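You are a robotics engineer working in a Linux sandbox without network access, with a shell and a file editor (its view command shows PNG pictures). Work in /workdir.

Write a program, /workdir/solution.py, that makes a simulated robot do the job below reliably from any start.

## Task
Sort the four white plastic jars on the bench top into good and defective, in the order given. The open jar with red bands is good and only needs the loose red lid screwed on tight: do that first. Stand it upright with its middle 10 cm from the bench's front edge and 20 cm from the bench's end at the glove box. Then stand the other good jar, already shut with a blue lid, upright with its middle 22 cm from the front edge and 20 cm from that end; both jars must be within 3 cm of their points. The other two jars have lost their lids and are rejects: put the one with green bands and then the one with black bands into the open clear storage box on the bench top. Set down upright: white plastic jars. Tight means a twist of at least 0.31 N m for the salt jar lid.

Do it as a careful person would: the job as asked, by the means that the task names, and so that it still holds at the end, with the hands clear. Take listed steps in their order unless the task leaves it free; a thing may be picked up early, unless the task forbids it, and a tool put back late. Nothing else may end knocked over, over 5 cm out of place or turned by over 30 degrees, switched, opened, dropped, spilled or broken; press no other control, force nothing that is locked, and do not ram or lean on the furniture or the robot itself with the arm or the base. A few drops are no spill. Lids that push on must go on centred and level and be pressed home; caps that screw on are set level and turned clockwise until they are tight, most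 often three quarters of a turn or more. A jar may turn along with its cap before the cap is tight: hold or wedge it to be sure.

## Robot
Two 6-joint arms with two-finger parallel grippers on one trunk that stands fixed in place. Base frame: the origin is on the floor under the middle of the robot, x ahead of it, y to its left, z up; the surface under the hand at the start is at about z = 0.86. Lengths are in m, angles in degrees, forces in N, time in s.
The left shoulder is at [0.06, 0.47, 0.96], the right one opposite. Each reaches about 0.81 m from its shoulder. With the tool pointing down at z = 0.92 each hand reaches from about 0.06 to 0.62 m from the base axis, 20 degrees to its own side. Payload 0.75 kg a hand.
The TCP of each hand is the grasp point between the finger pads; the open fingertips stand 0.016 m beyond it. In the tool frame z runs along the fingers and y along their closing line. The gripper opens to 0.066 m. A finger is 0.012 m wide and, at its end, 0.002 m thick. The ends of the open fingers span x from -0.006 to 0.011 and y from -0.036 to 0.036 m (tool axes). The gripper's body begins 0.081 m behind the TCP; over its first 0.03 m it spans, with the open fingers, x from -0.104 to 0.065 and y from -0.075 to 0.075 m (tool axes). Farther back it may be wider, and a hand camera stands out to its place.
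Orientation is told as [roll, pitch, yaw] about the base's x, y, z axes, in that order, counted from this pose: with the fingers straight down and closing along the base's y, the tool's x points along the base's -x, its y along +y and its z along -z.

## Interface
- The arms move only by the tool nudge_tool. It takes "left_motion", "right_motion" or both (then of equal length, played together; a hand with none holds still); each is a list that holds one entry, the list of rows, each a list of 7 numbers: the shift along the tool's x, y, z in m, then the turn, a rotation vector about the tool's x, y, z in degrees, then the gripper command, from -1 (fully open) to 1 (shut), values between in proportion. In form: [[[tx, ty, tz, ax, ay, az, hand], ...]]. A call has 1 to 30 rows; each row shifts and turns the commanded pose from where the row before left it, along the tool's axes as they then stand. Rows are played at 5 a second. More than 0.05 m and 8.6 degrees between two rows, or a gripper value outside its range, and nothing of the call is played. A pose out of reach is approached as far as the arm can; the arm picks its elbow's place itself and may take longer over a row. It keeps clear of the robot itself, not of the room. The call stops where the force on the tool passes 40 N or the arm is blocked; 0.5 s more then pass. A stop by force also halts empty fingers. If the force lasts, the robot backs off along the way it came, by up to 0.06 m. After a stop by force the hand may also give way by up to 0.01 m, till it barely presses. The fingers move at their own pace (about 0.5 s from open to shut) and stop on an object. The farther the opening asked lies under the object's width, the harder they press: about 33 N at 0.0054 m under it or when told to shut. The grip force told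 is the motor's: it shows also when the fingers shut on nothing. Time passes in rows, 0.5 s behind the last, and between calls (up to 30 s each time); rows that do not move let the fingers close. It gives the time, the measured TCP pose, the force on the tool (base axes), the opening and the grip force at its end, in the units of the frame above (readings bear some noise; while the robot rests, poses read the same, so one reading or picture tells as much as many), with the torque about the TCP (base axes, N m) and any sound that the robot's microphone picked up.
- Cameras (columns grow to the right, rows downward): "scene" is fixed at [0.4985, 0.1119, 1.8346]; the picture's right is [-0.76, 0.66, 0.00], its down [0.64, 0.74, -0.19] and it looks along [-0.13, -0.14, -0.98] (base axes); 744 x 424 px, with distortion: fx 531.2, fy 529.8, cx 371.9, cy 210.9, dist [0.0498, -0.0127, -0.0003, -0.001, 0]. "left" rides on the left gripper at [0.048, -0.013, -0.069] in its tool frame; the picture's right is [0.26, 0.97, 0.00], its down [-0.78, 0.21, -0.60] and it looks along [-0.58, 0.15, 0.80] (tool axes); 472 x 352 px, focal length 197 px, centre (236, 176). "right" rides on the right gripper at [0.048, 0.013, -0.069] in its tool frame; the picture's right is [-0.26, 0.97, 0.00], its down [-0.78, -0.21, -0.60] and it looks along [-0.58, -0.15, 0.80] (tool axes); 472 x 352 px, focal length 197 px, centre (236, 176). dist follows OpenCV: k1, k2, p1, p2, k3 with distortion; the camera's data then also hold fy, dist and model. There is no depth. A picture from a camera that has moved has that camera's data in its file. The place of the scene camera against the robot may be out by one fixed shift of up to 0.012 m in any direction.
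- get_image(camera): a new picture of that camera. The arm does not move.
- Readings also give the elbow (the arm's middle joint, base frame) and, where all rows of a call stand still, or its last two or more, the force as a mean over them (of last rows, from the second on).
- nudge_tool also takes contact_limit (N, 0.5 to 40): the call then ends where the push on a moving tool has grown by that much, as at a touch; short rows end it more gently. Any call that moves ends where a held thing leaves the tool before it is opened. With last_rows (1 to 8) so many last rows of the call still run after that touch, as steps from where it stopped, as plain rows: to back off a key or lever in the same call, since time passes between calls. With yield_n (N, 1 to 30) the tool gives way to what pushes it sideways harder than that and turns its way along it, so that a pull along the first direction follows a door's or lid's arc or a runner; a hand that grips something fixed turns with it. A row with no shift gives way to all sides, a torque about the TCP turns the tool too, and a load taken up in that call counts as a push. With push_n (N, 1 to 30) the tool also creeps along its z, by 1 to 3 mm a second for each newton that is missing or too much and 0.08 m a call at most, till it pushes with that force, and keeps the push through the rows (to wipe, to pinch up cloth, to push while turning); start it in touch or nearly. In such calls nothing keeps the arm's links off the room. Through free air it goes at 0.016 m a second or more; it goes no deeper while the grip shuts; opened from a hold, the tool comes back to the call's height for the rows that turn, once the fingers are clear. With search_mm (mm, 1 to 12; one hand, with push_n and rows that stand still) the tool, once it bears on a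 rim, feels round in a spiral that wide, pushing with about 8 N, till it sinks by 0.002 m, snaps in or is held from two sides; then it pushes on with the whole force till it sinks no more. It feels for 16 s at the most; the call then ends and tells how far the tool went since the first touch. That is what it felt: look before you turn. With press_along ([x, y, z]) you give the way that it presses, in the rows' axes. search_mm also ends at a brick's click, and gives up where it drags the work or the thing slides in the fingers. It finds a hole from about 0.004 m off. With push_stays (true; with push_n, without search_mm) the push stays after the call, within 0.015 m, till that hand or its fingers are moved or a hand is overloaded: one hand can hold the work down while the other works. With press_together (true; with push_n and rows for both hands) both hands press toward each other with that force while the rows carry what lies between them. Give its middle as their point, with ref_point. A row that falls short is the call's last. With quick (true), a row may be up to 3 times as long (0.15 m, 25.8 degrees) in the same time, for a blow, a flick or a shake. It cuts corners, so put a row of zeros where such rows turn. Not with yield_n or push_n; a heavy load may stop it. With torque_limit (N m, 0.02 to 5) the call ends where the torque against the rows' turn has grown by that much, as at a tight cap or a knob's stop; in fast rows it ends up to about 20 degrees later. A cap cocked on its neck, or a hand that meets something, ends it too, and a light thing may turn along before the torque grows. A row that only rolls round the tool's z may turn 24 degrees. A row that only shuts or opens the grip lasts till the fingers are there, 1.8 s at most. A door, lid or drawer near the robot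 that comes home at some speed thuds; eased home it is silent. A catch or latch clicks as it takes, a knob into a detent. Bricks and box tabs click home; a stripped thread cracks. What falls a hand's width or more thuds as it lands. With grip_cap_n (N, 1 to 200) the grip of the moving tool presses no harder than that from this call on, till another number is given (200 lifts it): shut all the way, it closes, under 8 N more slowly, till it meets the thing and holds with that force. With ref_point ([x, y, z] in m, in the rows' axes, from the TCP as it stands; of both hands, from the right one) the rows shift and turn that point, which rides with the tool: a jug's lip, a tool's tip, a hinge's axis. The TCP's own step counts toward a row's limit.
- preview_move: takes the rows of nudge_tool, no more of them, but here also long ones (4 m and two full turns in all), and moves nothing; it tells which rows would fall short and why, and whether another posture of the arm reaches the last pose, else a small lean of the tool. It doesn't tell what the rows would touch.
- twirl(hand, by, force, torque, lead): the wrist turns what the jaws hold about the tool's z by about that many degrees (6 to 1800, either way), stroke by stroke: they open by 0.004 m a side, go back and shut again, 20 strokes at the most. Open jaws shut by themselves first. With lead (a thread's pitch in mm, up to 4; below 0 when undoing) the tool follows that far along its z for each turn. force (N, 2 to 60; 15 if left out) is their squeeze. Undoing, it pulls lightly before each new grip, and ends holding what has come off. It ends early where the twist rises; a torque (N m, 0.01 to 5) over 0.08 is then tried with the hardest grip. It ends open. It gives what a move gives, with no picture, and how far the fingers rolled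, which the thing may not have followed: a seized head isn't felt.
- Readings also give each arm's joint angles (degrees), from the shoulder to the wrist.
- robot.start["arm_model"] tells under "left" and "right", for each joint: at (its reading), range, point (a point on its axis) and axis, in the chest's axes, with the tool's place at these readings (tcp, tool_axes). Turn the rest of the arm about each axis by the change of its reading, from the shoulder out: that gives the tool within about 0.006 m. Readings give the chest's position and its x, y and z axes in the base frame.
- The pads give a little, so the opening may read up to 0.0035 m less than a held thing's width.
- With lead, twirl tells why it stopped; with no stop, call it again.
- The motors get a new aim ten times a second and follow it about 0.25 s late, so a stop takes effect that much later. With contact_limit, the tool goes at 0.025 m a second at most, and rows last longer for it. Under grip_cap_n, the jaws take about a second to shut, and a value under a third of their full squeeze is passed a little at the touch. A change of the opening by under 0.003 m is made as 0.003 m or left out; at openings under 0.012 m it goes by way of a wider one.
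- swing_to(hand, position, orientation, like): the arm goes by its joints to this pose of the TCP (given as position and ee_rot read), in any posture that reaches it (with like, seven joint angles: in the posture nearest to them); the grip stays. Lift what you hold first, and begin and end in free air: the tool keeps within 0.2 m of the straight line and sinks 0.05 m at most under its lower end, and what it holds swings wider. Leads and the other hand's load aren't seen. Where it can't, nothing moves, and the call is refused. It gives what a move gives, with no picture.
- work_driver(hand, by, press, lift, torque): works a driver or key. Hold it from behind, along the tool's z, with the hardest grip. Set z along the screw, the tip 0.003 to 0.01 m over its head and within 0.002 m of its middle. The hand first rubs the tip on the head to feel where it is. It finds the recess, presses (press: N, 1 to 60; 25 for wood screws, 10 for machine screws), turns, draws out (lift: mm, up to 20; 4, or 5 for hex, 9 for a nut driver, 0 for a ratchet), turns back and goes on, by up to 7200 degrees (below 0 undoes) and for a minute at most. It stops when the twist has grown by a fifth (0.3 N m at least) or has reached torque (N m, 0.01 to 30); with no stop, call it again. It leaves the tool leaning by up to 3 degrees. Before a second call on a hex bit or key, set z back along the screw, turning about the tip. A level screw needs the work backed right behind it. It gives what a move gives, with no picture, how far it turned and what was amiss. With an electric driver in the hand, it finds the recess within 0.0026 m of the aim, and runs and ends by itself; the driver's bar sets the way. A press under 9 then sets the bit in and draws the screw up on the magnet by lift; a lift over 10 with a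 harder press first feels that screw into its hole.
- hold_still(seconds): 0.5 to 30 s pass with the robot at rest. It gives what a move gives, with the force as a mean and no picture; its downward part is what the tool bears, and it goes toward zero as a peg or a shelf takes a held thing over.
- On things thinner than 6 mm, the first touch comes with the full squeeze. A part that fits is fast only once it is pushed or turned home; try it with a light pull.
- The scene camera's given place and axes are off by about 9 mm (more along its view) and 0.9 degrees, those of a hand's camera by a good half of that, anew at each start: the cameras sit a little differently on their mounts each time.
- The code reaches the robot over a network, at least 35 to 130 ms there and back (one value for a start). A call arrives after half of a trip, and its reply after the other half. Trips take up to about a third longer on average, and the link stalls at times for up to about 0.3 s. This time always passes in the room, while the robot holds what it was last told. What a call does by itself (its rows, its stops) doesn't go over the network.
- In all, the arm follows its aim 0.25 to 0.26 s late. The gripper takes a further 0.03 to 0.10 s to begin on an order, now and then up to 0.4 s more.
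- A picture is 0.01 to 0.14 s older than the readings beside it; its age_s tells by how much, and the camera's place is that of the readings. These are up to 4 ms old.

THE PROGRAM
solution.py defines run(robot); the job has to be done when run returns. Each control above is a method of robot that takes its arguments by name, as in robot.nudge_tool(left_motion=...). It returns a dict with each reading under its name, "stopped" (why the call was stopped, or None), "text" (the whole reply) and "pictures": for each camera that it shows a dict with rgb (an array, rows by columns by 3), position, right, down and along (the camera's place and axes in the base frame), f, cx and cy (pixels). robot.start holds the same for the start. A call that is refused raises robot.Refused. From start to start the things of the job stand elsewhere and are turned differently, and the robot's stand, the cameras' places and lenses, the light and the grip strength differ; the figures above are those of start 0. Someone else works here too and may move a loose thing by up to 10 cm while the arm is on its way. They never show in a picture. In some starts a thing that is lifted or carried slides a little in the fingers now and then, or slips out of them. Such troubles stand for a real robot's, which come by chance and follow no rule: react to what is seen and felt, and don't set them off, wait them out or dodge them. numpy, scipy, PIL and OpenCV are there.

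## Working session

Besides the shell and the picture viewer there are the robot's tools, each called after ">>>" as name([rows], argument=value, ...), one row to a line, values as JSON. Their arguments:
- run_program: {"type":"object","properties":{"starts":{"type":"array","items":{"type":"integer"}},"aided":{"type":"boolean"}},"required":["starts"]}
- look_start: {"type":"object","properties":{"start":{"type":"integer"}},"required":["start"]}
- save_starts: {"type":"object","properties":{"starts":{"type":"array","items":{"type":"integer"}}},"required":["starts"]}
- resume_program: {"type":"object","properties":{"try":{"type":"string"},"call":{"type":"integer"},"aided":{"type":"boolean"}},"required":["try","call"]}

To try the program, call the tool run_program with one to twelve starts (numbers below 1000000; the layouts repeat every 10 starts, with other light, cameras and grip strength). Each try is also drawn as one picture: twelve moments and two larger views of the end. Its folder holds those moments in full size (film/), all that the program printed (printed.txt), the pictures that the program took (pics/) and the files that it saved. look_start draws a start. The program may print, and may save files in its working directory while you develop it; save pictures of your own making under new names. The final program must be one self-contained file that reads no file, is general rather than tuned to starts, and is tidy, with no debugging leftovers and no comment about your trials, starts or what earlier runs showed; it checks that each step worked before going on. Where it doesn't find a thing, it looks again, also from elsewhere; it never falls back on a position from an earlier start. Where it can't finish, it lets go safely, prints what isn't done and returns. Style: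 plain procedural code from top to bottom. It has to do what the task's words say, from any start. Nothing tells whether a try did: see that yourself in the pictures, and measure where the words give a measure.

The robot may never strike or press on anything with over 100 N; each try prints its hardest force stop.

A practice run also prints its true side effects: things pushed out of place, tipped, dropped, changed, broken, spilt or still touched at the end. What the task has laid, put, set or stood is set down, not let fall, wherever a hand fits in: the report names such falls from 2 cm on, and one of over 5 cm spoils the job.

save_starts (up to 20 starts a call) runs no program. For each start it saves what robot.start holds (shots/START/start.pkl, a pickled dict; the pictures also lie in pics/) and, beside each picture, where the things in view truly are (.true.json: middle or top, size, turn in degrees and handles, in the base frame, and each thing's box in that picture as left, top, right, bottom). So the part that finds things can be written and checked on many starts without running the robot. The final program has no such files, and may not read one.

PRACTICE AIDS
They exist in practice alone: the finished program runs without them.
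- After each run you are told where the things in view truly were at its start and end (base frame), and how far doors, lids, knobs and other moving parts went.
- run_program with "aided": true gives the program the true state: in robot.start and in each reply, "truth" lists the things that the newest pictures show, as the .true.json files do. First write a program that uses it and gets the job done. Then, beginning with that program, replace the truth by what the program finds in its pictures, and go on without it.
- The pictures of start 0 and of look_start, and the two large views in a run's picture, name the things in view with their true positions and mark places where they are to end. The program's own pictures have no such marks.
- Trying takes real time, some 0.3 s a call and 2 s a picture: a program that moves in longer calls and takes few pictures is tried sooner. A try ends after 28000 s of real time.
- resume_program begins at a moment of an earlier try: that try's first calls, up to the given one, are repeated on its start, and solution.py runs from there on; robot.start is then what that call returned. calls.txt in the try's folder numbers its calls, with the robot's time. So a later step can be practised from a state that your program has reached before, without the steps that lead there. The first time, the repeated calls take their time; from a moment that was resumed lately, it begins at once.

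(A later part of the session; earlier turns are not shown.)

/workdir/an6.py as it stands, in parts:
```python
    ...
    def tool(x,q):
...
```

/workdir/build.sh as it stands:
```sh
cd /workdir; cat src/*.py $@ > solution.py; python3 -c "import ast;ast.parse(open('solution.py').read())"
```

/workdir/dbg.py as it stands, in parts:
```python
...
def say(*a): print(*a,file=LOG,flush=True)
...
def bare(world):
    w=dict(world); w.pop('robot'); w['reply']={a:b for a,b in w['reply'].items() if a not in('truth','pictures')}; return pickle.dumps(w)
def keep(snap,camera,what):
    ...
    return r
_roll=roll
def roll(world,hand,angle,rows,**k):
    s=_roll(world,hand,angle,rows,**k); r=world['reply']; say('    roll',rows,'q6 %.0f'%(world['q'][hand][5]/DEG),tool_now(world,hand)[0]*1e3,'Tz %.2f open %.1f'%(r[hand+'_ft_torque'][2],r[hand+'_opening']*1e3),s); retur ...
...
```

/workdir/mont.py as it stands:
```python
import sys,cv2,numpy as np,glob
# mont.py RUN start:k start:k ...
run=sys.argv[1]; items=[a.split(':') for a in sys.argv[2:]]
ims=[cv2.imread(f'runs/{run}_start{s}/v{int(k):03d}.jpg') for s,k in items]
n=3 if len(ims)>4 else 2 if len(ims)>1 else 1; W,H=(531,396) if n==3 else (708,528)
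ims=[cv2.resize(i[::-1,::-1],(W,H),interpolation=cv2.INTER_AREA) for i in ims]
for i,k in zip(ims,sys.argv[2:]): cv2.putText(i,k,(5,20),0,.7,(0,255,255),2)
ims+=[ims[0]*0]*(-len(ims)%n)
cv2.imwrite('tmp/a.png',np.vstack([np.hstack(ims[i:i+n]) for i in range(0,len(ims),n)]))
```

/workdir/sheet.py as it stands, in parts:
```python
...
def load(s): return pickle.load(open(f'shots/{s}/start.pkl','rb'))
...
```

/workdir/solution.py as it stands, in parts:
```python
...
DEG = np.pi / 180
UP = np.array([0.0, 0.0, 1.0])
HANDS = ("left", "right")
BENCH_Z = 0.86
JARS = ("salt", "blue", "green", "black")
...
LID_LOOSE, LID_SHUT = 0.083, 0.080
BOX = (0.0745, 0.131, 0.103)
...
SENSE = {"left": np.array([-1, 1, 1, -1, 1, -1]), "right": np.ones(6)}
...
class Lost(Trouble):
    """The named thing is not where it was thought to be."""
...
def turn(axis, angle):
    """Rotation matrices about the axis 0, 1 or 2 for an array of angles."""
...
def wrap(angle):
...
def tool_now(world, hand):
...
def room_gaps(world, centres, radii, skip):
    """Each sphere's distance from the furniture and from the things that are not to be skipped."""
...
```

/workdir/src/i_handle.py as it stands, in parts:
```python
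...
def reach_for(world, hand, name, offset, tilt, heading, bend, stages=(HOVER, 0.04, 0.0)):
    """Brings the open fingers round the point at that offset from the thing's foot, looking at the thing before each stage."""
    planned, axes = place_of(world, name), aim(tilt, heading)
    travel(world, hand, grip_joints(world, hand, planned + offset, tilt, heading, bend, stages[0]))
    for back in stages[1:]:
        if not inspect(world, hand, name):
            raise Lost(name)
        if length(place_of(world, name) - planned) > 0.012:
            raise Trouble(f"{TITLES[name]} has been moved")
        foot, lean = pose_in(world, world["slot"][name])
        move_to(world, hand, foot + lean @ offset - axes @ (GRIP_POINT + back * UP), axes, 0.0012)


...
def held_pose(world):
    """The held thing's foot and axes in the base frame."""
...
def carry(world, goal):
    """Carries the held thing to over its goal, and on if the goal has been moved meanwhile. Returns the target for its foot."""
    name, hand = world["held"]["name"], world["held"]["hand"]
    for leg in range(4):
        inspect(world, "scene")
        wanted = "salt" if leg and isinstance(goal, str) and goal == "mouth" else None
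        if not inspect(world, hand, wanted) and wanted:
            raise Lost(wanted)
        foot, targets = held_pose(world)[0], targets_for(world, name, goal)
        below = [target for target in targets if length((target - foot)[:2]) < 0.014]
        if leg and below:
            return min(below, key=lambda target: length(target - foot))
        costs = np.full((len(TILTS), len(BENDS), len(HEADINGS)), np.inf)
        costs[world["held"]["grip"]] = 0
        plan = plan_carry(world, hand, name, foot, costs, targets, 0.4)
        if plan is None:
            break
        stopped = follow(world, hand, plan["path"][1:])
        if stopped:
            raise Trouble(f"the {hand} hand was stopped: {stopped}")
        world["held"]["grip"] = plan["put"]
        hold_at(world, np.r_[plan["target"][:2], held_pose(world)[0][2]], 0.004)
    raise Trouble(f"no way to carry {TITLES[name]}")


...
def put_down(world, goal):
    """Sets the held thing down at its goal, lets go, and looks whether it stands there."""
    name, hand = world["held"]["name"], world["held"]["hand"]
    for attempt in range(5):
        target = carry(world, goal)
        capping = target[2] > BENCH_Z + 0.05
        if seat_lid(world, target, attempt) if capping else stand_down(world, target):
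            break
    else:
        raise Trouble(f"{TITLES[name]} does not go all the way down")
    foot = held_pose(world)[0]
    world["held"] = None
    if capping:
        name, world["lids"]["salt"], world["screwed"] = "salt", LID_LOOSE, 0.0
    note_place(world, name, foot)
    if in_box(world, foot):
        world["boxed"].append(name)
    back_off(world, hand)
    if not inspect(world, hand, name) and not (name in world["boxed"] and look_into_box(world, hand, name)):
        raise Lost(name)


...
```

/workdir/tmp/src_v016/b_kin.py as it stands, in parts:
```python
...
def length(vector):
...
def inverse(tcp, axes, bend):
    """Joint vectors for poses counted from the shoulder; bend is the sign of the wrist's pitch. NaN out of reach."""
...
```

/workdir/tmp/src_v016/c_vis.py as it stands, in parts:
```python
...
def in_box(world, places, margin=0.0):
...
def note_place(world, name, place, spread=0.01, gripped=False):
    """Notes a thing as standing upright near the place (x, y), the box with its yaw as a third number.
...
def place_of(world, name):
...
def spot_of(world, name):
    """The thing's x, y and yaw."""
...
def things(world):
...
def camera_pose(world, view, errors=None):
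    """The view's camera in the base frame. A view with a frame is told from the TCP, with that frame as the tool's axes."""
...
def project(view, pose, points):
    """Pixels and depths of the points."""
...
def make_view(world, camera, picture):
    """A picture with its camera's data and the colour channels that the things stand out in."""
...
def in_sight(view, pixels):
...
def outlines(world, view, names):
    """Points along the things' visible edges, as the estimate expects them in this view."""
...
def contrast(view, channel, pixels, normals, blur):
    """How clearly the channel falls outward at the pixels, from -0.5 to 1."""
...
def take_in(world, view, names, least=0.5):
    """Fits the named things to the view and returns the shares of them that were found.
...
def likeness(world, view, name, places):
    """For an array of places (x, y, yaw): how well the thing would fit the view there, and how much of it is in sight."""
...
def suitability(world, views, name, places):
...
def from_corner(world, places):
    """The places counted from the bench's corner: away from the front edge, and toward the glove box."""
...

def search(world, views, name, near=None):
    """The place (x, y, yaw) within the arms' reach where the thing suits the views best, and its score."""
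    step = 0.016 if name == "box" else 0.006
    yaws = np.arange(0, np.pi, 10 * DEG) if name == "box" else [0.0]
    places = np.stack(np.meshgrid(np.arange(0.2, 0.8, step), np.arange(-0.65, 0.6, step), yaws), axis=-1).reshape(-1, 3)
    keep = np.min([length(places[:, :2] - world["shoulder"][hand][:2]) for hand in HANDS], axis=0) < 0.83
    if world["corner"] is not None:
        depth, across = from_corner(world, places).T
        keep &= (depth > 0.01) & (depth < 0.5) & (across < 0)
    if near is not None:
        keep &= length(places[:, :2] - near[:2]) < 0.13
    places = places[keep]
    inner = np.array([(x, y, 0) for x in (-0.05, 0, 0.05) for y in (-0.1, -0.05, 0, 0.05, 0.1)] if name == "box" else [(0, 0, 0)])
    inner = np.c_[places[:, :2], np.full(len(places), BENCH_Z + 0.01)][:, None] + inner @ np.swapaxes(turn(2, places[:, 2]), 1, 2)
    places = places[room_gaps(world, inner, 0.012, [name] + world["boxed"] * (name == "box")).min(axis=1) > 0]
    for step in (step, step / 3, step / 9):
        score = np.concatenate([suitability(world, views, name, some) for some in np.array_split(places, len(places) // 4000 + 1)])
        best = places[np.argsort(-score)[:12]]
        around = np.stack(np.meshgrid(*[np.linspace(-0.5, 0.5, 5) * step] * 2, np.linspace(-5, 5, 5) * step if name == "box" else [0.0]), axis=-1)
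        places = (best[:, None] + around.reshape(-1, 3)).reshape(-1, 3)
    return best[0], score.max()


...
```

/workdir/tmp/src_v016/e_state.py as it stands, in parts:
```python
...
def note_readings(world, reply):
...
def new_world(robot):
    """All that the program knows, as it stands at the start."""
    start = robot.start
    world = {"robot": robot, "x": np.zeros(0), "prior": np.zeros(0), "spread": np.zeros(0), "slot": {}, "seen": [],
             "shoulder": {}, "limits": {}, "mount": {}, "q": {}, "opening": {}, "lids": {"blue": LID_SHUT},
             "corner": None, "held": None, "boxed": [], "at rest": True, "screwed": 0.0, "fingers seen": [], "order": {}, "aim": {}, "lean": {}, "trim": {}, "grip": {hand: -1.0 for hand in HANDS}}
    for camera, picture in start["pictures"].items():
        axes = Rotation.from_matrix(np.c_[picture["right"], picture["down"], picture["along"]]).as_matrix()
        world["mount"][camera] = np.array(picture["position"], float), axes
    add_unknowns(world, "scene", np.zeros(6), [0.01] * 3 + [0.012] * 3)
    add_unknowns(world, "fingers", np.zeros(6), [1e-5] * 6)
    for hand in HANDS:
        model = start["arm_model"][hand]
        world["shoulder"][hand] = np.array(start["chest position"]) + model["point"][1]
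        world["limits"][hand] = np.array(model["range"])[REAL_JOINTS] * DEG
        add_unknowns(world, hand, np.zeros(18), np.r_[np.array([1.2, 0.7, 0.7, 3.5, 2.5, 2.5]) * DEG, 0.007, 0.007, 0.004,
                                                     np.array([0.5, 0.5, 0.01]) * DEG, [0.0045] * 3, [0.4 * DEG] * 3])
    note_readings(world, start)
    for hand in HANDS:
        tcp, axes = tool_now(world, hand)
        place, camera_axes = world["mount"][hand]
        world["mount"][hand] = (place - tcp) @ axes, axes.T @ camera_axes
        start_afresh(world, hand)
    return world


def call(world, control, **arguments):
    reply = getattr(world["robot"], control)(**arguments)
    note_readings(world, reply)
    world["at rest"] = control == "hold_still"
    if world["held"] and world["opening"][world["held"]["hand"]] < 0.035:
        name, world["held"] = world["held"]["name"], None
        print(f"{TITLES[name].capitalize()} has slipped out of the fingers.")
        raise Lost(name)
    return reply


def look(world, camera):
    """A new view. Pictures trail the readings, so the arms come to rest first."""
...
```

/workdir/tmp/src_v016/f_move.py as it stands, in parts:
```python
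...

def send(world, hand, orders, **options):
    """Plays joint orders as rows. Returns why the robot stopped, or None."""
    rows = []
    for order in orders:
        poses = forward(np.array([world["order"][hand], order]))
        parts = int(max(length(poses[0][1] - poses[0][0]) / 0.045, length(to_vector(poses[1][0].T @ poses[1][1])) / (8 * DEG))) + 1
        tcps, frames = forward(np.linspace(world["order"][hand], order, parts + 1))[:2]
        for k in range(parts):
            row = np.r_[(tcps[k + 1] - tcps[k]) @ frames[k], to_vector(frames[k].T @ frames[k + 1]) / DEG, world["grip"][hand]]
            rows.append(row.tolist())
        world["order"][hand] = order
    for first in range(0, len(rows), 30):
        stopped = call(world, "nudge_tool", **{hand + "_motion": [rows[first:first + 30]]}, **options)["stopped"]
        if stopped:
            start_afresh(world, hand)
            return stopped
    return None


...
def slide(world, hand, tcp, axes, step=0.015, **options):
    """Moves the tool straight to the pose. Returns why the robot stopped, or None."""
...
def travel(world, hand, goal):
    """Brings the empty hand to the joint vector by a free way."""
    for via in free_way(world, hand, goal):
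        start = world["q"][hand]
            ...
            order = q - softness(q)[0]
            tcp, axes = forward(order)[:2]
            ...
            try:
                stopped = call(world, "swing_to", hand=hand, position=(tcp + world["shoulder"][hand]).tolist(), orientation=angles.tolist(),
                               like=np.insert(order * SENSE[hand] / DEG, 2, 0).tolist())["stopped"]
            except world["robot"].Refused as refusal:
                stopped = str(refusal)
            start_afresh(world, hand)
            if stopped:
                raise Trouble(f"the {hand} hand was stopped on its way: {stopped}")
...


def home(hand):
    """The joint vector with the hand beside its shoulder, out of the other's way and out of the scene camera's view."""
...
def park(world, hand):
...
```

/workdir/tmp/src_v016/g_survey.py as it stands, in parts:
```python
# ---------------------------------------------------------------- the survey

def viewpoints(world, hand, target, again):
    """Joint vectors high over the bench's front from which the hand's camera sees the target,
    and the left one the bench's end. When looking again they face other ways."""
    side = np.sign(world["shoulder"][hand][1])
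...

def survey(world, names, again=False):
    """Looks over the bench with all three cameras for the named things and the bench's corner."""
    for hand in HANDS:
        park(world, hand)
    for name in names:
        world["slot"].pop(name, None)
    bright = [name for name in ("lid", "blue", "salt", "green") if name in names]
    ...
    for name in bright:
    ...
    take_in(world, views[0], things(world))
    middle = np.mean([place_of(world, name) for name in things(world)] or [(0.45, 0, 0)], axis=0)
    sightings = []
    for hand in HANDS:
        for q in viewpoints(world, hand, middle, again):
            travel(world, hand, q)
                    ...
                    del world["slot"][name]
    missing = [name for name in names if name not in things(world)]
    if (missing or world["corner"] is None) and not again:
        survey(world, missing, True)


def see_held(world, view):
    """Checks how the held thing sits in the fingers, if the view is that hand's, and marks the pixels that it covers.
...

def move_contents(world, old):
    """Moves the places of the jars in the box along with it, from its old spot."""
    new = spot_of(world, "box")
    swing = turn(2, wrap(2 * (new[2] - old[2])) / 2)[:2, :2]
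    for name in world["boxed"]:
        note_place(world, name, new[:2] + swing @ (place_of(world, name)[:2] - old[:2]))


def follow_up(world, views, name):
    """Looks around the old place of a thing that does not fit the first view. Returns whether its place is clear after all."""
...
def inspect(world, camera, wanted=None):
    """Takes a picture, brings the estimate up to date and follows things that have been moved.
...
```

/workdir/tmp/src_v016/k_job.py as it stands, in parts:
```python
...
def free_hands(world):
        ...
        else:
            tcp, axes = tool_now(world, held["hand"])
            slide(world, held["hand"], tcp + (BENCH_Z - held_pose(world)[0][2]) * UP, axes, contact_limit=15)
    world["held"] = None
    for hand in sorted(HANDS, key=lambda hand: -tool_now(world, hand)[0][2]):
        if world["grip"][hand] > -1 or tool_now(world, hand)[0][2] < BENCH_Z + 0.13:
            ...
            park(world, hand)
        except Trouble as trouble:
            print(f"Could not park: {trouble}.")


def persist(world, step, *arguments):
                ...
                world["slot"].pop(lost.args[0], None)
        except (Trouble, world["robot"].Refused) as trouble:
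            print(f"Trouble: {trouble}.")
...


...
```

```bash
cd /workdir && cp -r src tmp/src_v017 && python3 - <<'E'
import re
def sub(f,a,b,n=1):
    s=open('src/'+f).read(); assert s.count(a)==n,(f,a,s.count(a)); open('src/'+f,'w').write(s.replace(a,b))
# refusals count as stops
sub('e_state.py','''def call(world, control, **arguments):
    reply = getattr(world["robot"], control)(**arguments)
    note_readings(world, reply)
''','''def call(world, control, **arguments):
    """Runs one of the robot's controls and notes its readings. Returns why it was stopped or refused, or None."""
    try:
        reply = getattr(world["robot"], control)(**arguments)
    except world["robot"].Refused as refusal:
        return f"refused: {refusal}"
    note_readings(world, reply)
''')
sub('e_state.py','''        raise Lost(name)
    return reply
''','''        raise Lost(name)
    return reply["stopped"]
''')
sub('f_move.py','''**options)["stopped"]''','''**options)''')
sub('f_move.py','''            try:
                stopped = call(world, "swing_to", hand=hand, position=(tcp + world["shoulder"][hand]).tolist(), orientation=angles.tolist(),
                               like=np.insert(order * SENSE[hand] / DEG, 2, 0).tolist())["stopped"]
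            except world["robot"].Refused as refusal:
                stopped = str(refusal)
''','''            stopped = call(world, "swing_to", hand=hand, position=(tcp + world["shoulder"][hand]).tolist(),
                           orientation=angles.tolist(), like=np.insert(order * SENSE[hand] / DEG, 2, 0).tolist())
''')
sub('k_job.py','except (Trouble, world["robot"].Refused) as trouble:','except Trouble as trouble:')
sub('k_job.py','''            tcp, axes = tool_now(world, held["hand"])
            slide(world, held["hand"], tcp + (BENCH_Z - held_pose(world)[0][2]) * UP, axes, contact_limit=15)
    world["held"] = None
''','''            (tcp, axes), foot = tool_now(world, held["hand"]), held_pose(world)[0]
            world["held"] = None
            slide(world, held["hand"], tcp + (BENCH_Z - foot[2]) * UP, axes, contact_limit=15)
''')
# the box
sub('e_state.py','''    world = {"robot": robot, "x": np.zeros(0), "prior": np.zeros(0), "spread": np.zeros(0), "slot": {}, "seen": [],
             "shoulder": {}, "limits": {}, "mount": {}, "q": {}, "opening": {}, "lids": {"blue": LID_SHUT},
             "corner": None, "held": None, "boxed": [], "at rest": True, "screwed": 0.0, "fingers seen": [], "order": {}, "aim": {}, "lean": {}, "trim": {}, "grip": {hand: -1.0 for hand in HANDS}}
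''','''    world = {
        "robot": robot, "at rest": True,
        # The estimate: its unknowns, their priors, which of them belong to what, and the edges measured so far.
        "x": np.zeros(0), "prior": np.zeros(0), "spread": np.zeros(0), "slot": {}, "seen": [], "fingers seen": [],
        # For each arm: its build, its readings, and what it is aimed at and has been ordered.
        "shoulder": {}, "limits": {}, "mount": {}, "q": {}, "opening": {},
        "aim": {}, "order": {}, "lean": {}, "trim": {}, "grip": dict.fromkeys(HANDS, -1.0),
        # The bench and the job: lids by their height on the jar, boxed jars with their own and the box's place.
        "corner": None, "box view": None, "held": None, "lids": {"blue": LID_SHUT}, "screwed": 0.0, "boxed": {}}
''')
sub('c_vis.py','[name] + world["boxed"] * (name == "box")','[name, *world["boxed"]] if name == "box" else [name]')
sub('g_survey.py','''def move_contents(world, old):
    """Moves the places of the jars in the box along with it, from its old spot."""
    new = spot_of(world, "box")
    swing = turn(2, wrap(2 * (new[2] - old[2])) / 2)[:2, :2]
    for name in world["boxed"]:
        note_place(world, name, new[:2] + swing @ (place_of(world, name)[:2] - old[:2]))


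''','')
sub('g_survey.py','''def survey(world, names, again=False):
    """Looks over the bench with all three cameras for the named things and the bench's corner."""
    for hand in HANDS:
        park(world, hand)
    for name in names:
''','''def move_contents(world):
    """Moves the places of the jars in the box along with it."""
    new = spot_of(world, "box")
    for name, (place, old) in world["boxed"].items():
        swing = turn(2, wrap(2 * (new[2] - old[2])) / 2)[:2, :2]
        note_place(world, name, new[:2] + swing @ (place[:2] - old[:2]))


def survey(world, names, again=False):
    """Looks over the bench for the named things and the bench's corner, with the scene camera and each empty hand."""
    hands = [hand for hand in HANDS if not world["held"] or world["held"]["hand"] != hand]
    for hand in hands:
        park(world, hand)
    former = [place_of(world, name) for name in names if name in things(world)]
    for name in names:
''')
sub('g_survey.py','np.mean([place_of(world, name) for name in things(world)] or [(0.45, 0, 0)], axis=0)','np.mean(former or [place_of(world, name) for name in things(world)] or [STRAIGHT_AHEAD], axis=0)')
sub('g_survey.py','''    sightings = []
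    for hand in HANDS:
''','''    sightings = []
    for hand in hands:
''')
sub('g_survey.py','''    missing = [name for name in names if name not in things(world)]
    if (missing or world["corner"] is None) and not again:
        survey(world, missing, True)
''','''    if "box" in names and "box" in things(world):
        world["box view"] = views[0]
        move_contents(world)
    unseen = [name for name in names if name not in things(world)]
    if (unseen or world["corner"] is None) and not again:
        survey(world, unseen, True)


def watch_box(world):
    """The scene camera alone hardly finds the clear box, but it shows when the box's outline has gone from its place.
    The box is then looked for anew; if in vain, its old place is still kept clear of."""
    view, earlier = look(world, "scene"), world["box view"]
    for edge in outlines(world, view, ["box"]):
        before, now = (contrast(each, "box", edge["pixels"], edge["normals"], 1.5) for each in (earlier, view))
        clear = (before > 0.3) & in_sight(earlier, edge["pixels"])
        if clear.sum() > 15 and np.mean(now[clear] < 0.4 * before[clear]) > 0.35:
            world["box view"] = view
            try:
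                survey(world, ["box"])
            finally:
                lost = world["slot"].setdefault("box", edge["slot"]) is edge["slot"]
            if lost:
                raise Lost("box")
''')
sub('g_survey.py','''move_contents(world, old)''','''move_contents(world)''')
sub('g_survey.py','''# ---------------------------------------------------------------- the survey
''','''# ---------------------------------------------------------------- the survey

STRAIGHT_AHEAD = (0.45, 0.0, BENCH_Z)

''')
sub('i_handle.py','''        inspect(world, "scene")
        wanted''','''        watch_box(world)
        inspect(world, "scene")
        wanted''')
sub('i_handle.py','world["boxed"].append(name)','world["boxed"][name] = foot, spot_of(world, "box")')
E
cat > inj.py <<'E'

# ---- dev only: pretend that things were moved, by shifting the estimate
DONE=set()
def shift(world,name,tag):
    if tag in DONE: return
    DONE.add(tag); r=np.random.default_rng(int(abs(world['mount']['scene'][0][0])*1e6)+len(DONE)); old=spot_of(world,name); before=world['slot'][name]
    for _ in range(200):
        p=old+np.r_[r.uniform(.04,.095)*turn(2,r.uniform(0,7))[:2,0],r.uniform(-.3,.3)]; foot=np.r_[p[:2],BENCH_Z+.01]
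        if from_corner(world,p)[0]<(.11 if name=='box' else .05) or from_corner(world,p)[0]>.36: continue
        if name=='box':
            note_place(world,name,p,.001)
            if all(room_gaps(world,place_of(world,n)+.01*UP,.03,(n,))>.01 and not in_box(world,place_of(world,n)) for n in JARS if n in things(world) and n not in world['boxed']):
                move_contents(world); v=world['box view']; pose=camera_pose(world,v); c=np.array([(x*BOX[0],y*BOX[1],.07) for x in(-1,1) for y in(-1,1)])
                a,b=(project(v,pose,np.r_[s[:2],BENCH_Z]+c@turn(2,s[2]).T)[0].astype(np.float32) for s in(old,p)); H=cv2.getPerspectiveTransform(a,b); size=tuple(int(k) for k in v['size'])
                world['box view']=dict(v,channels={'box':cv2.warpPerspective(v['channels']['box'],H,size)},hidden=cv2.warpPerspective(v['hidden'],H,size,borderValue=1)); break
            world['slot'][name]=before
        elif room_gaps(world,foot,.03,(name,))>.03 and not in_box(world,p): note_place(world,name,p,.001); break
    say('INJECT',tag,old[:2]*1e3,'->',place_of(world,name)[:2]*1e3); print('inject',tag)
_watch=watch_box; CALLS={}
def watch_box(world):
    n=world['held']['name']; CALLS[n]=CALLS.get(n,0)+1; h=int(abs(world['mount']['scene'][0][0])*1e6)
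    if n in('green','black') and CALLS[n]==1+(h+(n=='black'))%2: shift(world,'box','box '+n)
    return _watch(world)
E
python3 - <<'E'
s=open('/workdir/dbg.py').read()
s=s.replace("w=dict(world); w.pop('robot');","w=dict(world); w.pop('robot'); w.pop('box view');")
s=s.replace("_roll=roll\n","""_wb=watch_box
def watch_box(world):
    view,earlier=make_view(world,'scene',world['robot'].get_image(camera='scene')['pictures']['scene']),world['box view']
    if world['at rest'] or True:
        see_held(world,view)
        for edge in outlines(world,view,['box']):
            before,now=(contrast(each,'box',edge['pixels'],edge['normals'],1.5) for each in (earlier,view)); clear=(before>0.3)&in_sight(earlier,edge['pixels'])
            say('   faded %.2f of %d'%(np.mean(now[clear]<.4*before[clear]) if clear.any() else 0,clear.sum()))
    return _wb(world)
_roll=roll
""")
open('/workdir/dbg.py','w').write(s)
E
bash build.sh dbg.py inj.py; python3 -m pyflakes solution.py 2>&1 | head -5
```

```text
python3.13: No module named pyflakes
```

```bash
cd /workdir && python3 - <<'E'
def sub(f,a,b,n=1):
    s=open('src/'+f).read(); assert s.count(a)==n,(f,a,s.count(a)); open('src/'+f,'w').write(s.replace(a,b))
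sub('g_survey.py','''            world["box view"] = view
            try:
                survey(world, ["box"])
            finally:
                lost = world["slot"].setdefault("box", edge["slot"]) is edge["slot"]
            if lost:
                raise Lost("box")
''','''            survey(world, ["box"])
            if "box" not in things(world):
                world["slot"]["box"], world["box view"] = edge["slot"], view
                raise Lost("box")
''')
E
bash build.sh dbg.py inj.py
```

```text
(no output)
```

>>> run_program(starts=[136,143,138,142])

```text
start 136: the program ran to its end; ended at 513 s after 517 calls; force stops 0; side effects: none; picture: runs/018_start136/film.png
truly, at the start (base frame, m): salt jar middle [0.465, -0.029, 0.906], turned 161.0 degrees; front strip of the bench top [0.52, -0.6, 0.86], turned -90.0 degrees; alumina jar middle [0.654, -0.064, 0.906], turned 149.0 degrees; zirconia jar middle [0.683, -0.2, 0.906], turned -48.0 degrees; top storage box middle [0.501, -0.414, 0.911], turned -53.0 degrees; carbon black jar middle [0.49, -0.224, 0.906], turned -174.0 degrees; salt jar lid middle [0.44, -0.117, 0.868], turned -90.0 degrees; alumina jar lid middle [0.654, -0.064, 0.948], turned 149.0 degrees
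truly, at the end (base frame, m): salt jar middle [0.478, 0.247, 0.906], turned 162.0 degrees; front strip of the bench top [0.52, -0.6, 0.86], turned -90.0 degrees; alumina jar middle [0.6, 0.245, 0.906], turned 160.0 degrees; zirconia jar middle [0.561, -0.364, 0.91], turned -9.0 degrees; top storage box middle [0.501, -0.414, 0.911], turned -53.0 degrees; carbon black jar middle [0.476, -0.456, 0.91], turned 176.0 degrees; salt jar lid middle [0.478, 0.247, 0.949], turned 10.0 degrees
truly, parts that move: airlock door clamp turns from 0 (shut) to 90 (open) degrees: -0 at the start, -0 to -0 on the way, -0 at the end; argon refill valve turns from 0 (shut) to 90 (open) degrees: -0 at the start, -0 to -0 on the way, -0 at the end; box lamp button slides from 0 (shut) to 2 (open) mm: -0 at the start, -0 to -0 on the way, -0 at the end; vacuum valve turns from 0 (shut) to 90 (open) degrees: -0 at the start, -0 to -0 on the way, -0 at the end; vacuum pump button slides from 0 (shut) to 2 (open) mm: -0 at the start, -0 to -0 on the way, -0 at the end; airlock door turns from 0 (shut) to 100 (open) degrees: 0 at the start, 0 to 0 on the way, 0 at the end; balance tare button slides from 0 (shut) to 2 (open) mm: -0 at the start, -0 to -0 on the way, -0 at the end; balance left door slides from 0 (shut) to 150 (open) mm: 0 at the start, 0 to 0 on the way, 0 at the end
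inject box green
inject box black
Done.

start 143: the program ran to its end; ended at 650 s after 637 calls; force stops 0; side effects: none; picture: runs/018_start143/film.png
truly, at the start (base frame, m): salt jar middle [0.385, 0.126, 0.906], turned 118.0 degrees; front strip of the bench top [0.42, -0.55, 0.86], turned -90.0 degrees; alumina jar middle [0.541, 0.096, 0.906], turned -33.0 degrees; zirconia jar middle [0.537, -0.053, 0.906], turned -177.0 degrees; top storage box middle [0.396, -0.299, 0.911], turned 109.0 degrees; carbon black jar middle [0.382, -0.084, 0.906], turned -130.0 degrees; salt jar lid middle [0.34, 0.027, 0.868], turned -90.0 degrees; alumina jar lid middle [0.541, 0.096, 0.948], turned -33.0 degrees; airlock door clamp middle [0.693, 0.145, 1.1], turned to -0.0 degrees (shut 0.0, open 90.0); sponge middle [0.61, 0.207, 0.876]; argon refill valve middle [0.683, 0.297, 1.025], turned to -0.0 degrees (shut 0.0, open 90.0); marker pen middle [0.6, 0.367, 0.869], turned -82.0 degrees
truly, at the end (base frame, m): salt jar middle [0.382, 0.298, 0.906], turned 115.0 degrees; front strip of the bench top [0.42, -0.55, 0.86], turned -90.0 degrees; alumina jar middle [0.504, 0.295, 0.906], turned -34.0 degrees; zirconia jar middle [0.502, -0.063, 0.906], turned 163.0 degrees; top storage box middle [0.396, -0.299, 0.911], turned 109.0 degrees; carbon black jar middle [0.382, -0.084, 0.906], turned -130.0 degrees; salt jar lid middle [0.382, 0.298, 0.949], turned 8.0 degrees; alumina jar lid middle [0.504, 0.295, 0.948], turned -34.0 degrees
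truly, parts that move: airlock door clamp turns from 0 (shut) to 90 (open) degrees: -0 at the start, -0 to -0 on the way, -0 at the end; argon refill valve turns from 0 (shut) to 90 (open) degrees: -0 at the start, -0 to -0 on the way, -0 at the end; box lamp button slides from 0 (shut) to 2 (open) mm: -0 at the start, -0 to -0 on the way, -0 at the end; vacuum valve turns from 0 (shut) to 90 (open) degrees: -0 at the start, -0 to -0 on the way, -0 at the end; vacuum pump button slides from 0 (shut) to 2 (open) mm: -0 at the start, -0 to -0 on the way, -0 at the end; airlock door turns from 0 (shut) to 100 (open) degrees: 0 at the start, 0 to 0 on the way, 0 at the end
inject box green
Lost sight of the storage box.
Lost sight of the storage box.
Lost sight of the storage box.
Lost sight of the storage box.
Lost sight of the storage box.
Not done: putting the jar with green bands into the box; putting the jar with black bands into the box.

start 138: the program ran to its end; ended at 462 s after 404 calls; force stops 0; side effects: none; picture: runs/018_start138/film.png
truly, at the start (base frame, m): salt jar middle [0.42, 0.195, 0.906], turned 80.0 degrees; front strip of the bench top [0.37, -0.5, 0.86], turned -90.0 degrees; alumina jar middle [0.592, 0.177, 0.906], turned 118.0 degrees; zirconia jar middle [0.625, 0.019, 0.906], turned -156.0 degrees; top storage box middle [0.355, -0.239, 0.911], turned -3.0 degrees; carbon black jar middle [0.443, 0.008, 0.906], turned -99.0 degrees; salt jar lid middle [0.376, 0.11, 0.868], turned -90.0 degrees; argon refill valve middle [0.633, 0.347, 1.025], turned to -0.0 degrees (shut 0.0, open 90.0); airlock door clamp middle [0.643, 0.195, 1.1], turned to -0.0 degrees (shut 0.0, open 90.0); alumina jar lid middle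 [0.592, 0.177, 0.948], turned 118.0 degrees; teaspoon middle [0.54, -0.37, 0.867], turned -86.0 degrees; vacuum valve middle [0.633, 0.482, 1.025], turned to -0.0 degrees (shut 0.0, open 90.0); box lamp button middle [0.657, 0.347, 0.925], slid to -0.0 (shut 0.0, open 0.002); balance tare button middle [0.652, -0.4, 0.917], slid to -0.0 (shut 0.0, open 0.002); sponge middle [0.646, 0.29, 0.877]
truly, at the end (base frame, m): salt jar middle [0.333, 0.347, 0.906], turned 80.0 degrees; front strip of the bench top [0.37, -0.5, 0.86], turned -90.0 degrees; alumina jar middle [0.453, 0.346, 0.906], turned 167.0 degrees; zirconia jar middle [0.374, -0.196, 0.91], turned -176.0 degrees; top storage box middle [0.355, -0.239, 0.911], turned -3.0 degrees; carbon black jar middle [0.353, -0.282, 0.91], turned -149.0 degrees; salt jar lid middle [0.333, 0.347, 0.949], turned 10.0 degrees; alumina jar lid middle [0.453, 0.346, 0.948], turned 167.0 degrees
truly, parts that move: argon refill valve turns from 0 (shut) to 90 (open) degrees: -0 at the start, -0 to -0 on the way, -0 at the end; airlock door clamp turns from 0 (shut) to 90 (open) degrees: -0 at the start, -0 to -0 on the way, -0 at the end; vacuum valve turns from 0 (shut) to 90 (open) degrees: -0 at the start, -0 to -0 on the way, -0 at the end; box lamp button slides from 0 (shut) to 2 (open) mm: -0 at the start, -0 to -0 on the way, -0 at the end; balance tare button slides from 0 (shut) to 2 (open) mm: -0 at the start, -0 to -0 on the way, -0 at the end; vacuum pump button slides from 0 (shut) to 2 (open) mm: -0 at the start, -0 to -0 on the way, -0 at the end; airlock door turns from 0 (shut) to 100 (open) degrees: 0 at the start, 0 to 0 on the way, 0 at the end; balance left door slides from 0 (shut) to 150 (open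) mm: 0 at the start, 0 to 0 on the way, 0 at the end
inject box green
inject box black
Done.

start 142: the program ran to its end; ended at 601 s after 573 calls; force stops 0; side effects: none; picture: runs/018_start142/film.png
truly, at the start (base frame, m): salt jar middle [0.38, 0.015, 0.906], turned -90.0 degrees; front strip of the bench top [0.42, -0.6, 0.86], turned -90.0 degrees; alumina jar middle [0.552, -0.022, 0.906], turned 55.0 degrees; zirconia jar middle [0.538, -0.147, 0.906], turned -94.0 degrees; top storage box middle [0.412, -0.4, 0.911], turned 9.0 degrees; carbon black jar middle [0.396, -0.16, 0.906], turned 7.0 degrees; salt jar lid middle [0.34, -0.065, 0.868], turned -90.0 degrees; alumina jar lid middle [0.552, -0.022, 0.948], turned 55.0 degrees; airlock door clamp middle [0.693, 0.095, 1.1], turned to -0.0 degrees (shut 0.0, open 90.0); sponge middle [0.61, 0.115, 0.876]
truly, at the end (base frame, m): salt jar middle [0.383, 0.246, 0.906], turned -92.0 degrees; front strip of the bench top [0.42, -0.6, 0.86], turned -90.0 degrees; alumina jar middle [0.501, 0.246, 0.906], turned 56.0 degrees; zirconia jar middle [0.42, -0.354, 0.91], turned -94.0 degrees; top storage box middle [0.412, -0.4, 0.911], turned 9.0 degrees; carbon black jar middle [0.408, -0.448, 0.91], turned 13.0 degrees; salt jar lid middle [0.383, 0.246, 0.949], turned 68.0 degrees; alumina jar lid middle [0.501, 0.246, 0.948], turned 56.0 degrees
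truly, parts that move: airlock door clamp turns from 0 (shut) to 90 (open) degrees: -0 at the start, -0 to -0 on the way, -0 at the end; vacuum valve turns from 0 (shut) to 90 (open) degrees: -0 at the start, -0 to -0 on the way, -0 at the end; argon refill valve turns from 0 (shut) to 90 (open) degrees: -0 at the start, -0 to -0 on the way, -0 at the end; box lamp button slides from 0 (shut) to 2 (open) mm: -0 at the start, -0 to -0 on the way, -0 at the end; vacuum pump button slides from 0 (shut) to 2 (open) mm: -0 at the start, -0 to -0 on the way, -0 at the end; airlock door turns from 0 (shut) to 100 (open) degrees: 0 at the start, 0 to 0 on the way, 0 at the end; balance left door slides from 0 (shut) to 150 (open) mm: 0 at the start, 0 to 0 on the way, 0 at the end; balance tare button slides from 0 (shut) to 2 (open) mm: -0 at the start, -0 to -0 on the way, -0 at the end
The jar with red bands has slipped out of the fingers.
Lost sight of the jar with red bands.
inject box green
The jar with black bands has slipped out of the fingers.
Lost sight of the jar with black bands.
inject box black
Done.
```

```bash
cd /workdir && grep -h faded runs/018_start*/dbg.txt | awk '{print $2"/"$4}' | tr '\n' ' '; echo; n=$(grep -n "INJECT box" runs/018_start143/dbg.txt | head -1 | cut -d: -f1); sed -n "$((n)),$((n+75))p" runs/018_start143/dbg.txt | grep -v settle | cut -c1-150
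```

```text
0.00/79 0.00/79 0.00/77 0.00/77 0.00/79 0.00/78 0.00/78 0.00/78 0.00/79 0.00/77 0.00/77 0.00/77 0.73/51 0.05/20 0.03/39 0.88/34 0.00/96 0.00/24 0.00/46 0.00/62 0.00/67 0.00/69 1.00/44 0.00/84 0.00/87 0.04/75 0.01/79 1.00/47 0.00/46 0.00/45 0.00/45 0.00/44 0.00/44 0.00/44 0.00/44 0.00/46 0.00/46 0.00/46 0.88/57 0.00/40 0.00/46 0.80/20 0.00/79 0.00/77 0.00/77 0.00/77 0.00/77 0.00/77 0.97/74 0.00/23 0.00/23 
INJECT box green [ 394.5 -296.6] -> [ 466.3 -296.7]
   faded 0.97 of 74
> survey 288.7s []
  v036 288.7s scene  {'salt': 0.95, 'blue': 0.95}
  v037 292.3s left  {'black': 0.93, 'salt': 0.97, 'blue': 0.89}
  v038 295.0s left  {'black': 0.89}
  v039 298.1s left  {'black': 1.0, 'blue': 0.93}
  v040 301.9s left  {'black': 0.82, 'salt': 1.0, 'blue': 0.93}
  v041 306.2s left  {'salt': 1.0}
  v042 308.2s left  {}
  v043 308.2s left  {'box': 0.68}
  v044 308.2s left  {'box': 0.52}
  v045 308.2s left  {'box': 0.53}
  v046 308.2s left  {'box': 0.58}
  v047 308.2s scene  {'box': 0.6}
> survey 308.2s [True]
  v048 311.1s scene  {'salt': 0.95, 'blue': 0.93}
  v049 314.6s left  {'salt': 1.0}
  v050 317.0s left  {'black': 1.0, 'blue': 0.89}
  v051 319.6s left  {'black': 0.91, 'salt': 0.97}
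  v052 323.3s left  {'salt': 0.97, 'blue': 1.0}
  v053 327.1s left  {'salt': 1.0}
  v054 329.8s left  {'salt': 0.91, 'blue': 1.0}
  v055 332.3s left  {'box': 0.56}
  v056 332.3s left  {'box': 0.48}
  v057 332.3s left  {'box': 0.14}
  v058 332.3s left  {'box': 0.08}
  v059 332.3s left  {'box': 0.33}
  v060 332.3s left  {'box': 0.15}
  v061 332.3s scene  {'box': 0.08}
!! put_down Lost('box') 332.3s  r [531.6 -52.9 980.7] q3 66 q6 57 F [ 2.0  2.0 -1.3] T [-2.0 -1.0  1.0] o 44.5 g 30
> free_hands 332.3s []
> put_down 332.3s [array([496.0, -60.0, 860.0])]
   faded 0.00 of 23
  v062 335.7s scene  {'salt': 0.95, 'box': 0.2, 'blue': 0.95}
   search box old 0.08 new 0.69 [ 466.3 -296.7] [ 384.0 -304.7] MOVED?
  v063 335.7s scene  {'box': 0.64}
  v064 335.7s right held {'green': 1.0}
   held green 1.00 [ 2.2  0.1 -6.1 -0.4  0.4 -0.0] open 44.5 mid [533.9 -52.7 934.3] tilt 0.5 
  v065 335.7s right  {}
   faded 0.00 of 23
  v066 341.3s scene  {'salt': 0.95, 'box': 0.16, 'blue': 0.95}
   search box old 0.07 new 0.60 [ 466.3 -296.7] [ 385.3 -308.7] MOVED?
  v067 341.3s scene  {'box': 0.45}
   held green 1.00 [ 2.2  0.1 -6.1 -0.4  0.4 -0.0] open 44.5 mid [497.6 -60.6 938.5] tilt 0.8 
  v068 341.3s right  {}
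   held green 1.00 [ 2.2  0.1 -6.1 -0.4  0.4 -0.0] open 44.5 mid [496.1 -60.2 922.6] tilt 0.2 
  v069 346.0s right  {}
   sink green True [ 0.1 -0.2  5.7] -> [ 2.2  0.4  2.1] to [496.0 -60.0 858.0]
> back_off 349.2s ['right']
  v070 353.1s right  {'green': 0.95, 'box': 0.09}
   search box old 0.13 new 0.51 [ 466.3 -296.7] [ 385.3 -308.7] 
   wanted green True [496.8 -59.1 860.0] change [-1.4  0.6 -0.0] [ 0.0 -0.0] 
> survey 356.2s []
  v071 357.2s scene  {'black': 0.73, 'salt': 0.95, 'blue': 0.95, 'green': 0.67}
  v072 360.8s left  {'black': 1.0, 'salt': 0.97, 'blue': 0.98}
  v073 363.4s left  {'salt': 0.95, 'blue': 1.0, 'green': 0.86}
  v074 366.9s left  {'salt': 0.98, 'blue': 0.96, 'green': 0.96}
  v075 370.8s left  {'salt': 1.0}
  v076 376.1s right  {'black': 0.91, 'green': 0.98, 'blue': 0.41}
  v077 378.9s right  {'black': 1.0, 'blue': 0.96, 'salt': 0.98, 'green': 0.94}
  v078 383.0s right  {'black': 1.0, 'salt': 0.93, 'green': 0.95}
  v079 387.1s right  {'black': 0.93, 'salt': 0.93, 'blue': 0.95, 'green': 0.96}
  v080 388.6s right  {'box': 0.15}
  v081 388.6s right  {'box': 0.12}
  v082 388.6s right  {'box': 0.18}
  v083 388.6s right  {'box': 0.22}
  v084 388.6s left  {'box': 0.37}
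  v085 388.6s left  {'box': 0.16}
  v086 388.6s left  {'box': 0.17}
  v087 388.6s left  {'box': 0.27}
  v088 388.6s scene  {'box': 0.47}
```

```bash
cd /workdir && python3 mont.py 018 143:43 143:44 143:47 143:80 143:83 143:88; grep -A22 "v088" runs/018_start143/dbg.txt | tail -20 | cut -c1-110; ls runs/018_start143/pics | head -5; ls runs/018_start143/pics | wc -l
```

```text
  v090 396.0s left  {'black': 0.91, 'salt': 0.99, 'blue': 0.94, 'green': 0.9}
  v091 398.4s left  {'black': 1.0, 'salt': 0.97}
  v092 400.9s left  {'black': 1.0, 'blue': 0.91, 'salt': 0.87, 'green': 0.92}
  v093 404.6s left  {'salt': 0.98, 'blue': 1.0, 'green': 0.93}
  v094 408.7s left  {'salt': 1.0}
  v095 411.4s left  {'salt': 0.93, 'blue': 1.0}
  v096 417.3s right  {'black': 0.92, 'salt': 0.98, 'blue': 0.97, 'green': 1.0}
  v097 419.6s right  {'black': 1.0, 'blue': 0.95, 'salt': 0.87, 'green': 0.97}
  v098 422.2s right  {'black': 1.0, 'green': 0.93, 'blue': 0.96, 'salt': 0.98}
  v099 424.9s right  {'black': 0.95, 'salt': 0.95, 'blue': 0.97, 'green': 0.97}
  v100 426.5s right  {'box': 0.29}
  v101 426.5s right  {'box': 0.17}
  v102 426.5s right  {'box': 0.21}
  v103 426.5s right  {'box': 0.28}
  v104 426.5s left  {'box': 0.36}
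  v105 426.5s left  {'box': 0.43}
  v106 426.5s left  {'box': 0.45}
  v107 426.5s left  {}
  v108 426.5s left  {'box': 0.13}
  v109 426.5s left  {'box': 0.42}
000_left.json
000_left.png
000_right.json
000_right.png
000_scene.json
324
```

View /workdir/tmp/a.png

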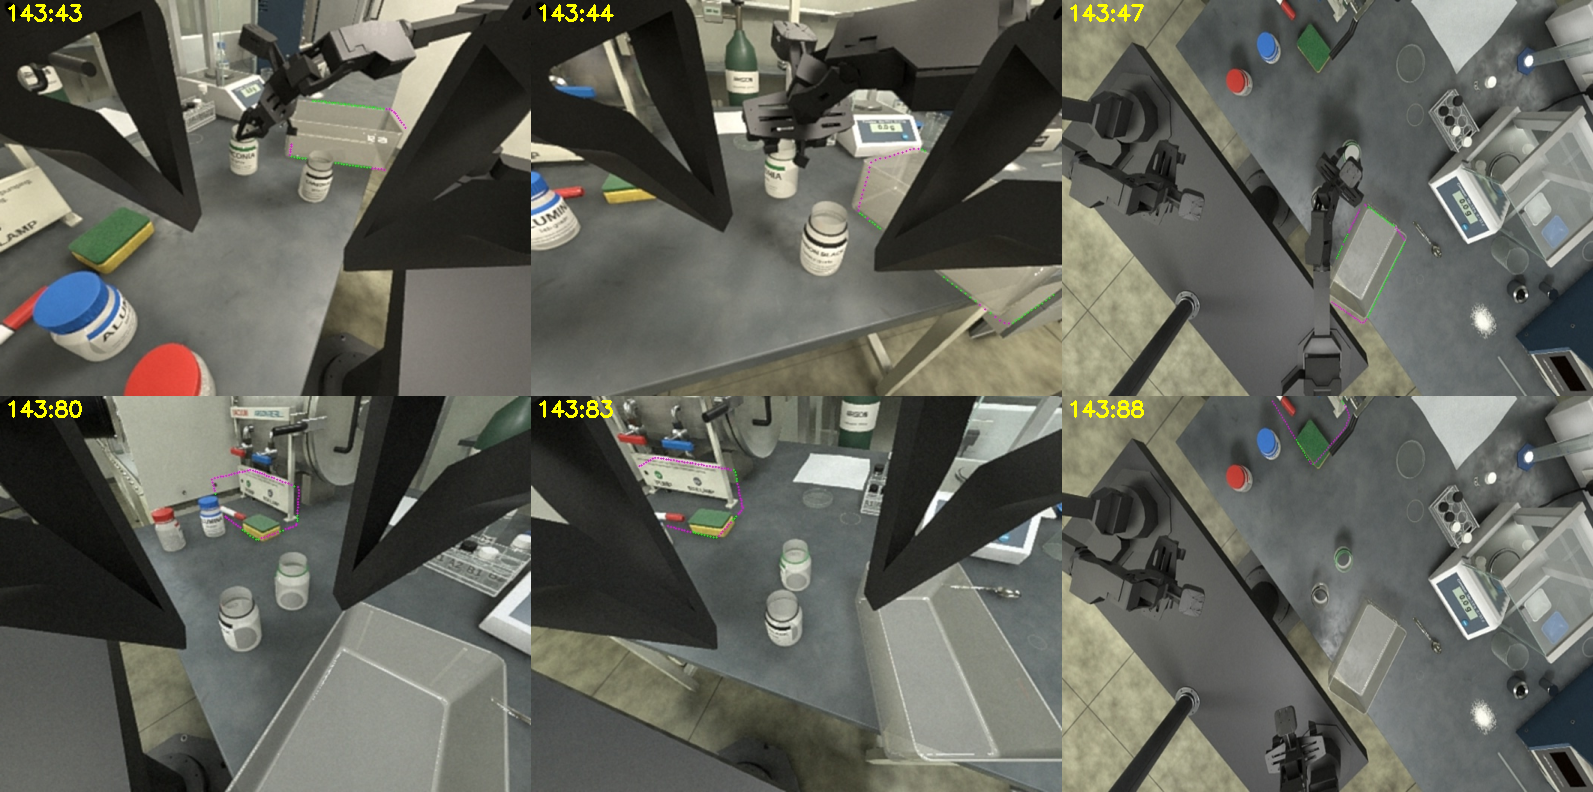

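```bash
cd /workdir && python3 - <<'E'
def sub(f,a,b,n=1):
    s=open('src/'+f).read(); assert s.count(a)==n,(f,a,s.count(a)); open('src/'+f,'w').write(s.replace(a,b))
sub('c_vis.py','''def search(world, views, name, near=None):
    """The place (x, y, yaw) within the arms' reach where the thing suits the views best, and its score."""
''','''def search(world, views, name, near=None, besides=()):
    """The place (x, y, yaw) within the arms' reach where the thing suits the views best, and its score.
    The search can be kept near one place, and away from others."""
''')
sub('c_vis.py','''    places = places[keep]
''','''    for other in besides:
        keep &= length(places[:, :2] - other[:2]) > 6 * step
    places = places[keep]
''')
E
ls runs/018_start143/pics | grep png | sed -n '60,162p' | tr '\n' ' '; cat runs/018_start143/pics/000_left.json
```

```text
305_left.png 308_left.png 311_left.png 315_left.png 320_left.png 323_scene.png 327_left.png 330_left.png 333_left.png 337_left.png 341_left.png 345_left.png 348_scene.png 350_scene.png 351_scene.png 352_right.png 356_scene.png 358_scene.png 359_scene.png 360_right.png 365_right.png 373_right.png 374_scene.png 378_scene.png 382_left.png 385_left.png 389_left.png 393_left.png 399_right.png 402_right.png 406_right.png 410_right.png 413_scene.png 417_left.png 420_left.png 423_left.png 427_left.png 431_left.png 434_left.png 441_right.png 444_right.png 447_right.png 450_right.png 453_scene.png 457_left.png 460_left.png 464_left.png 468_left.png 473_right.png 476_right.png 481_right.png 485_right.png 488_scene.png 492_left.png 495_left.png 498_left.png 502_left.png 506_left.png 509_left.png 516_right.png 519_right.png 522_right.png 525_right.png 528_scene.png 532_left.png 535_left.png 539_left.png 543_left.png 548_right.png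 551_right.png 555_right.png 560_right.png 563_scene.png 567_left.png 570_left.png 573_left.png 577_left.png 581_left.png 584_left.png 590_right.png 593_right.png 597_right.png 600_right.png 603_scene.png 607_left.png 610_left.png 614_left.png 618_left.png 623_right.png 626_right.png 630_right.png 634_right.png 638_scene.png 642_left.png 645_left.png 648_left.png 652_left.png 656_left.png 659_left.png 665_right.png 668_right.png 671_right.png 675_right.png {"position": [0.2507, 0.1794, 1.2201], "right": [-0.2543, 0.967, 0.0108], "down": [0.7804, 0.1987, 0.5929], "along": [0.5713, 0.1593, -0.8052], "f": 196.9, "cx": 236.0, "cy": 176.0, "age_s": 0.035}
```

```bash
cd /workdir && cat > t14.py <<'E'
exec(open('off.py').read())
from PIL import Image
d='runs/018_start143'; w0=open(d+'/end.pkl','rb').read()
P=sorted(glob.glob(d+'/pics/*.png'))
def views_of(w,a,b):
    V=[]
    for f in P:
        k,c=f.split('/')[-1][:-4].split('_')
        if not a<=int(k)<=b: continue
        p=json.load(open(f[:-3]+'json')); p['rgb']=np.array(Image.open(f).convert('RGB'))
        for h in HANDS: w['q'][h]=home(h)
        if c!='scene':
            place,axes=w['mount'][c]; tool=Rotation.from_matrix(np.c_[p['right'],p['down'],p['along']]).as_matrix()@axes.T
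            w['q'][c]=inverse(np.array(p['position'])-tool@place-w['shoulder'][c],tool,1)
        V.append(make_view(w,c,p))
    return V
for a,b in((378,410),(413,450),(453,485)):
    w=pickle.loads(w0); V=views_of(w,a,b); rej=[]; true=np.array([[.3945,-.2966,109*DEG]])
    print('true',[(v['camera'][0],'%.2f/%.2f'%tuple(x[0] for x in likeness(w,v,'box',true))) for v in V],suitability(w,V,'box',true)*100)
    for k in range(3):
        w['slot'].pop('box',None); t=time.time(); p,s=search(w,V,'box',besides=rej); t=time.time()-t; note_place(w,'box',p,.005); rej.append(p)
        print(p*[1e3,1e3,1/DEG],'%.2f'%s,np.array([take_in(w,v,['box']).get('box',0) for v in V[::-1]])*10,'%.1fs'%t)
E
python3 t14.py
```

```text
true [('s', '0.42/1.00'), ('l', '0.05/0.05'), ('l', '0.00/0.00'), ('l', '0.00/0.00'), ('l', '0.00/0.00'), ('r', '0.56/0.75'), ('r', '0.07/0.08'), ('r', '0.28/0.32'), ('r', '0.20/0.30')] [ 43.6]
[642.7 308.7  -0.8] 0.57 [ 1.6  1.2  1.8  2.2  3.7  1.6  1.3  2.8  4.9] 2.0s
[ 393.3 -298.0  108.5] 0.47 [ 10.0   9.1   0.0   8.6   0.0   0.0   0.0   0.0   4.4] 1.7s
[ 484.0 -268.7  106.9] 0.41 [ 4.8  3.9  2.0  4.3  0.0  2.6  0.0  0.0  2.0] 1.4s
true [('s', '0.43/1.00'), ('l', '0.34/0.36'), ('l', '0.00/0.00'), ('l', '0.21/0.30'), ('l', '0.29/0.30'), ('l', '0.00/0.00'), ('l', '0.00/0.00'), ('r', '0.19/0.19'), ('r', '0.11/0.12'), ('r', '0.00/0.00'), ('r', '0.18/0.22')] [ 40.5]
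[642.7 311.3  -6.1] 0.56 [ 2.7  2.1  2.1  2.4  3.6  4.5  4.8  0.0  1.3  4.2  3.7] 1.8s
[ 400.0 -294.0  108.5] 0.44 [ 10.0   0.0  10.0  10.0   0.0   0.0   8.9   8.2   0.0   9.6   4.6] 1.9s
[ 482.7 -336.7   24.7] 0.36 [ 3.2  0.0  4.8  5.2  0.0  0.0  5.4  6.2  0.0  5.2  2.1] 1.7s
true [('s', '0.42/1.00'), ('l', '0.05/0.05'), ('l', '0.00/0.00'), ('l', '0.00/0.00'), ('l', '0.00/0.00'), ('r', '0.56/0.75'), ('r', '0.07/0.08'), ('r', '0.31/0.36'), ('r', '0.23/0.33')] [ 45.6]
[642.7 307.3  -1.5] 0.56 [ 1.8  1.8  2.0  2.8  4.0  1.8  0.9  2.6  5.0] 1.7s
[ 394.7 -298.0  107.7] 0.47 [ 10.0   8.7   0.0   8.4   0.0   0.0   0.0   0.0   4.5] 1.6s
[ 480.0 -268.7  106.9] 0.39 [ 4.4  4.2  4.0  4.3  0.0  2.2  0.0  0.0  2.0] 1.5s
```

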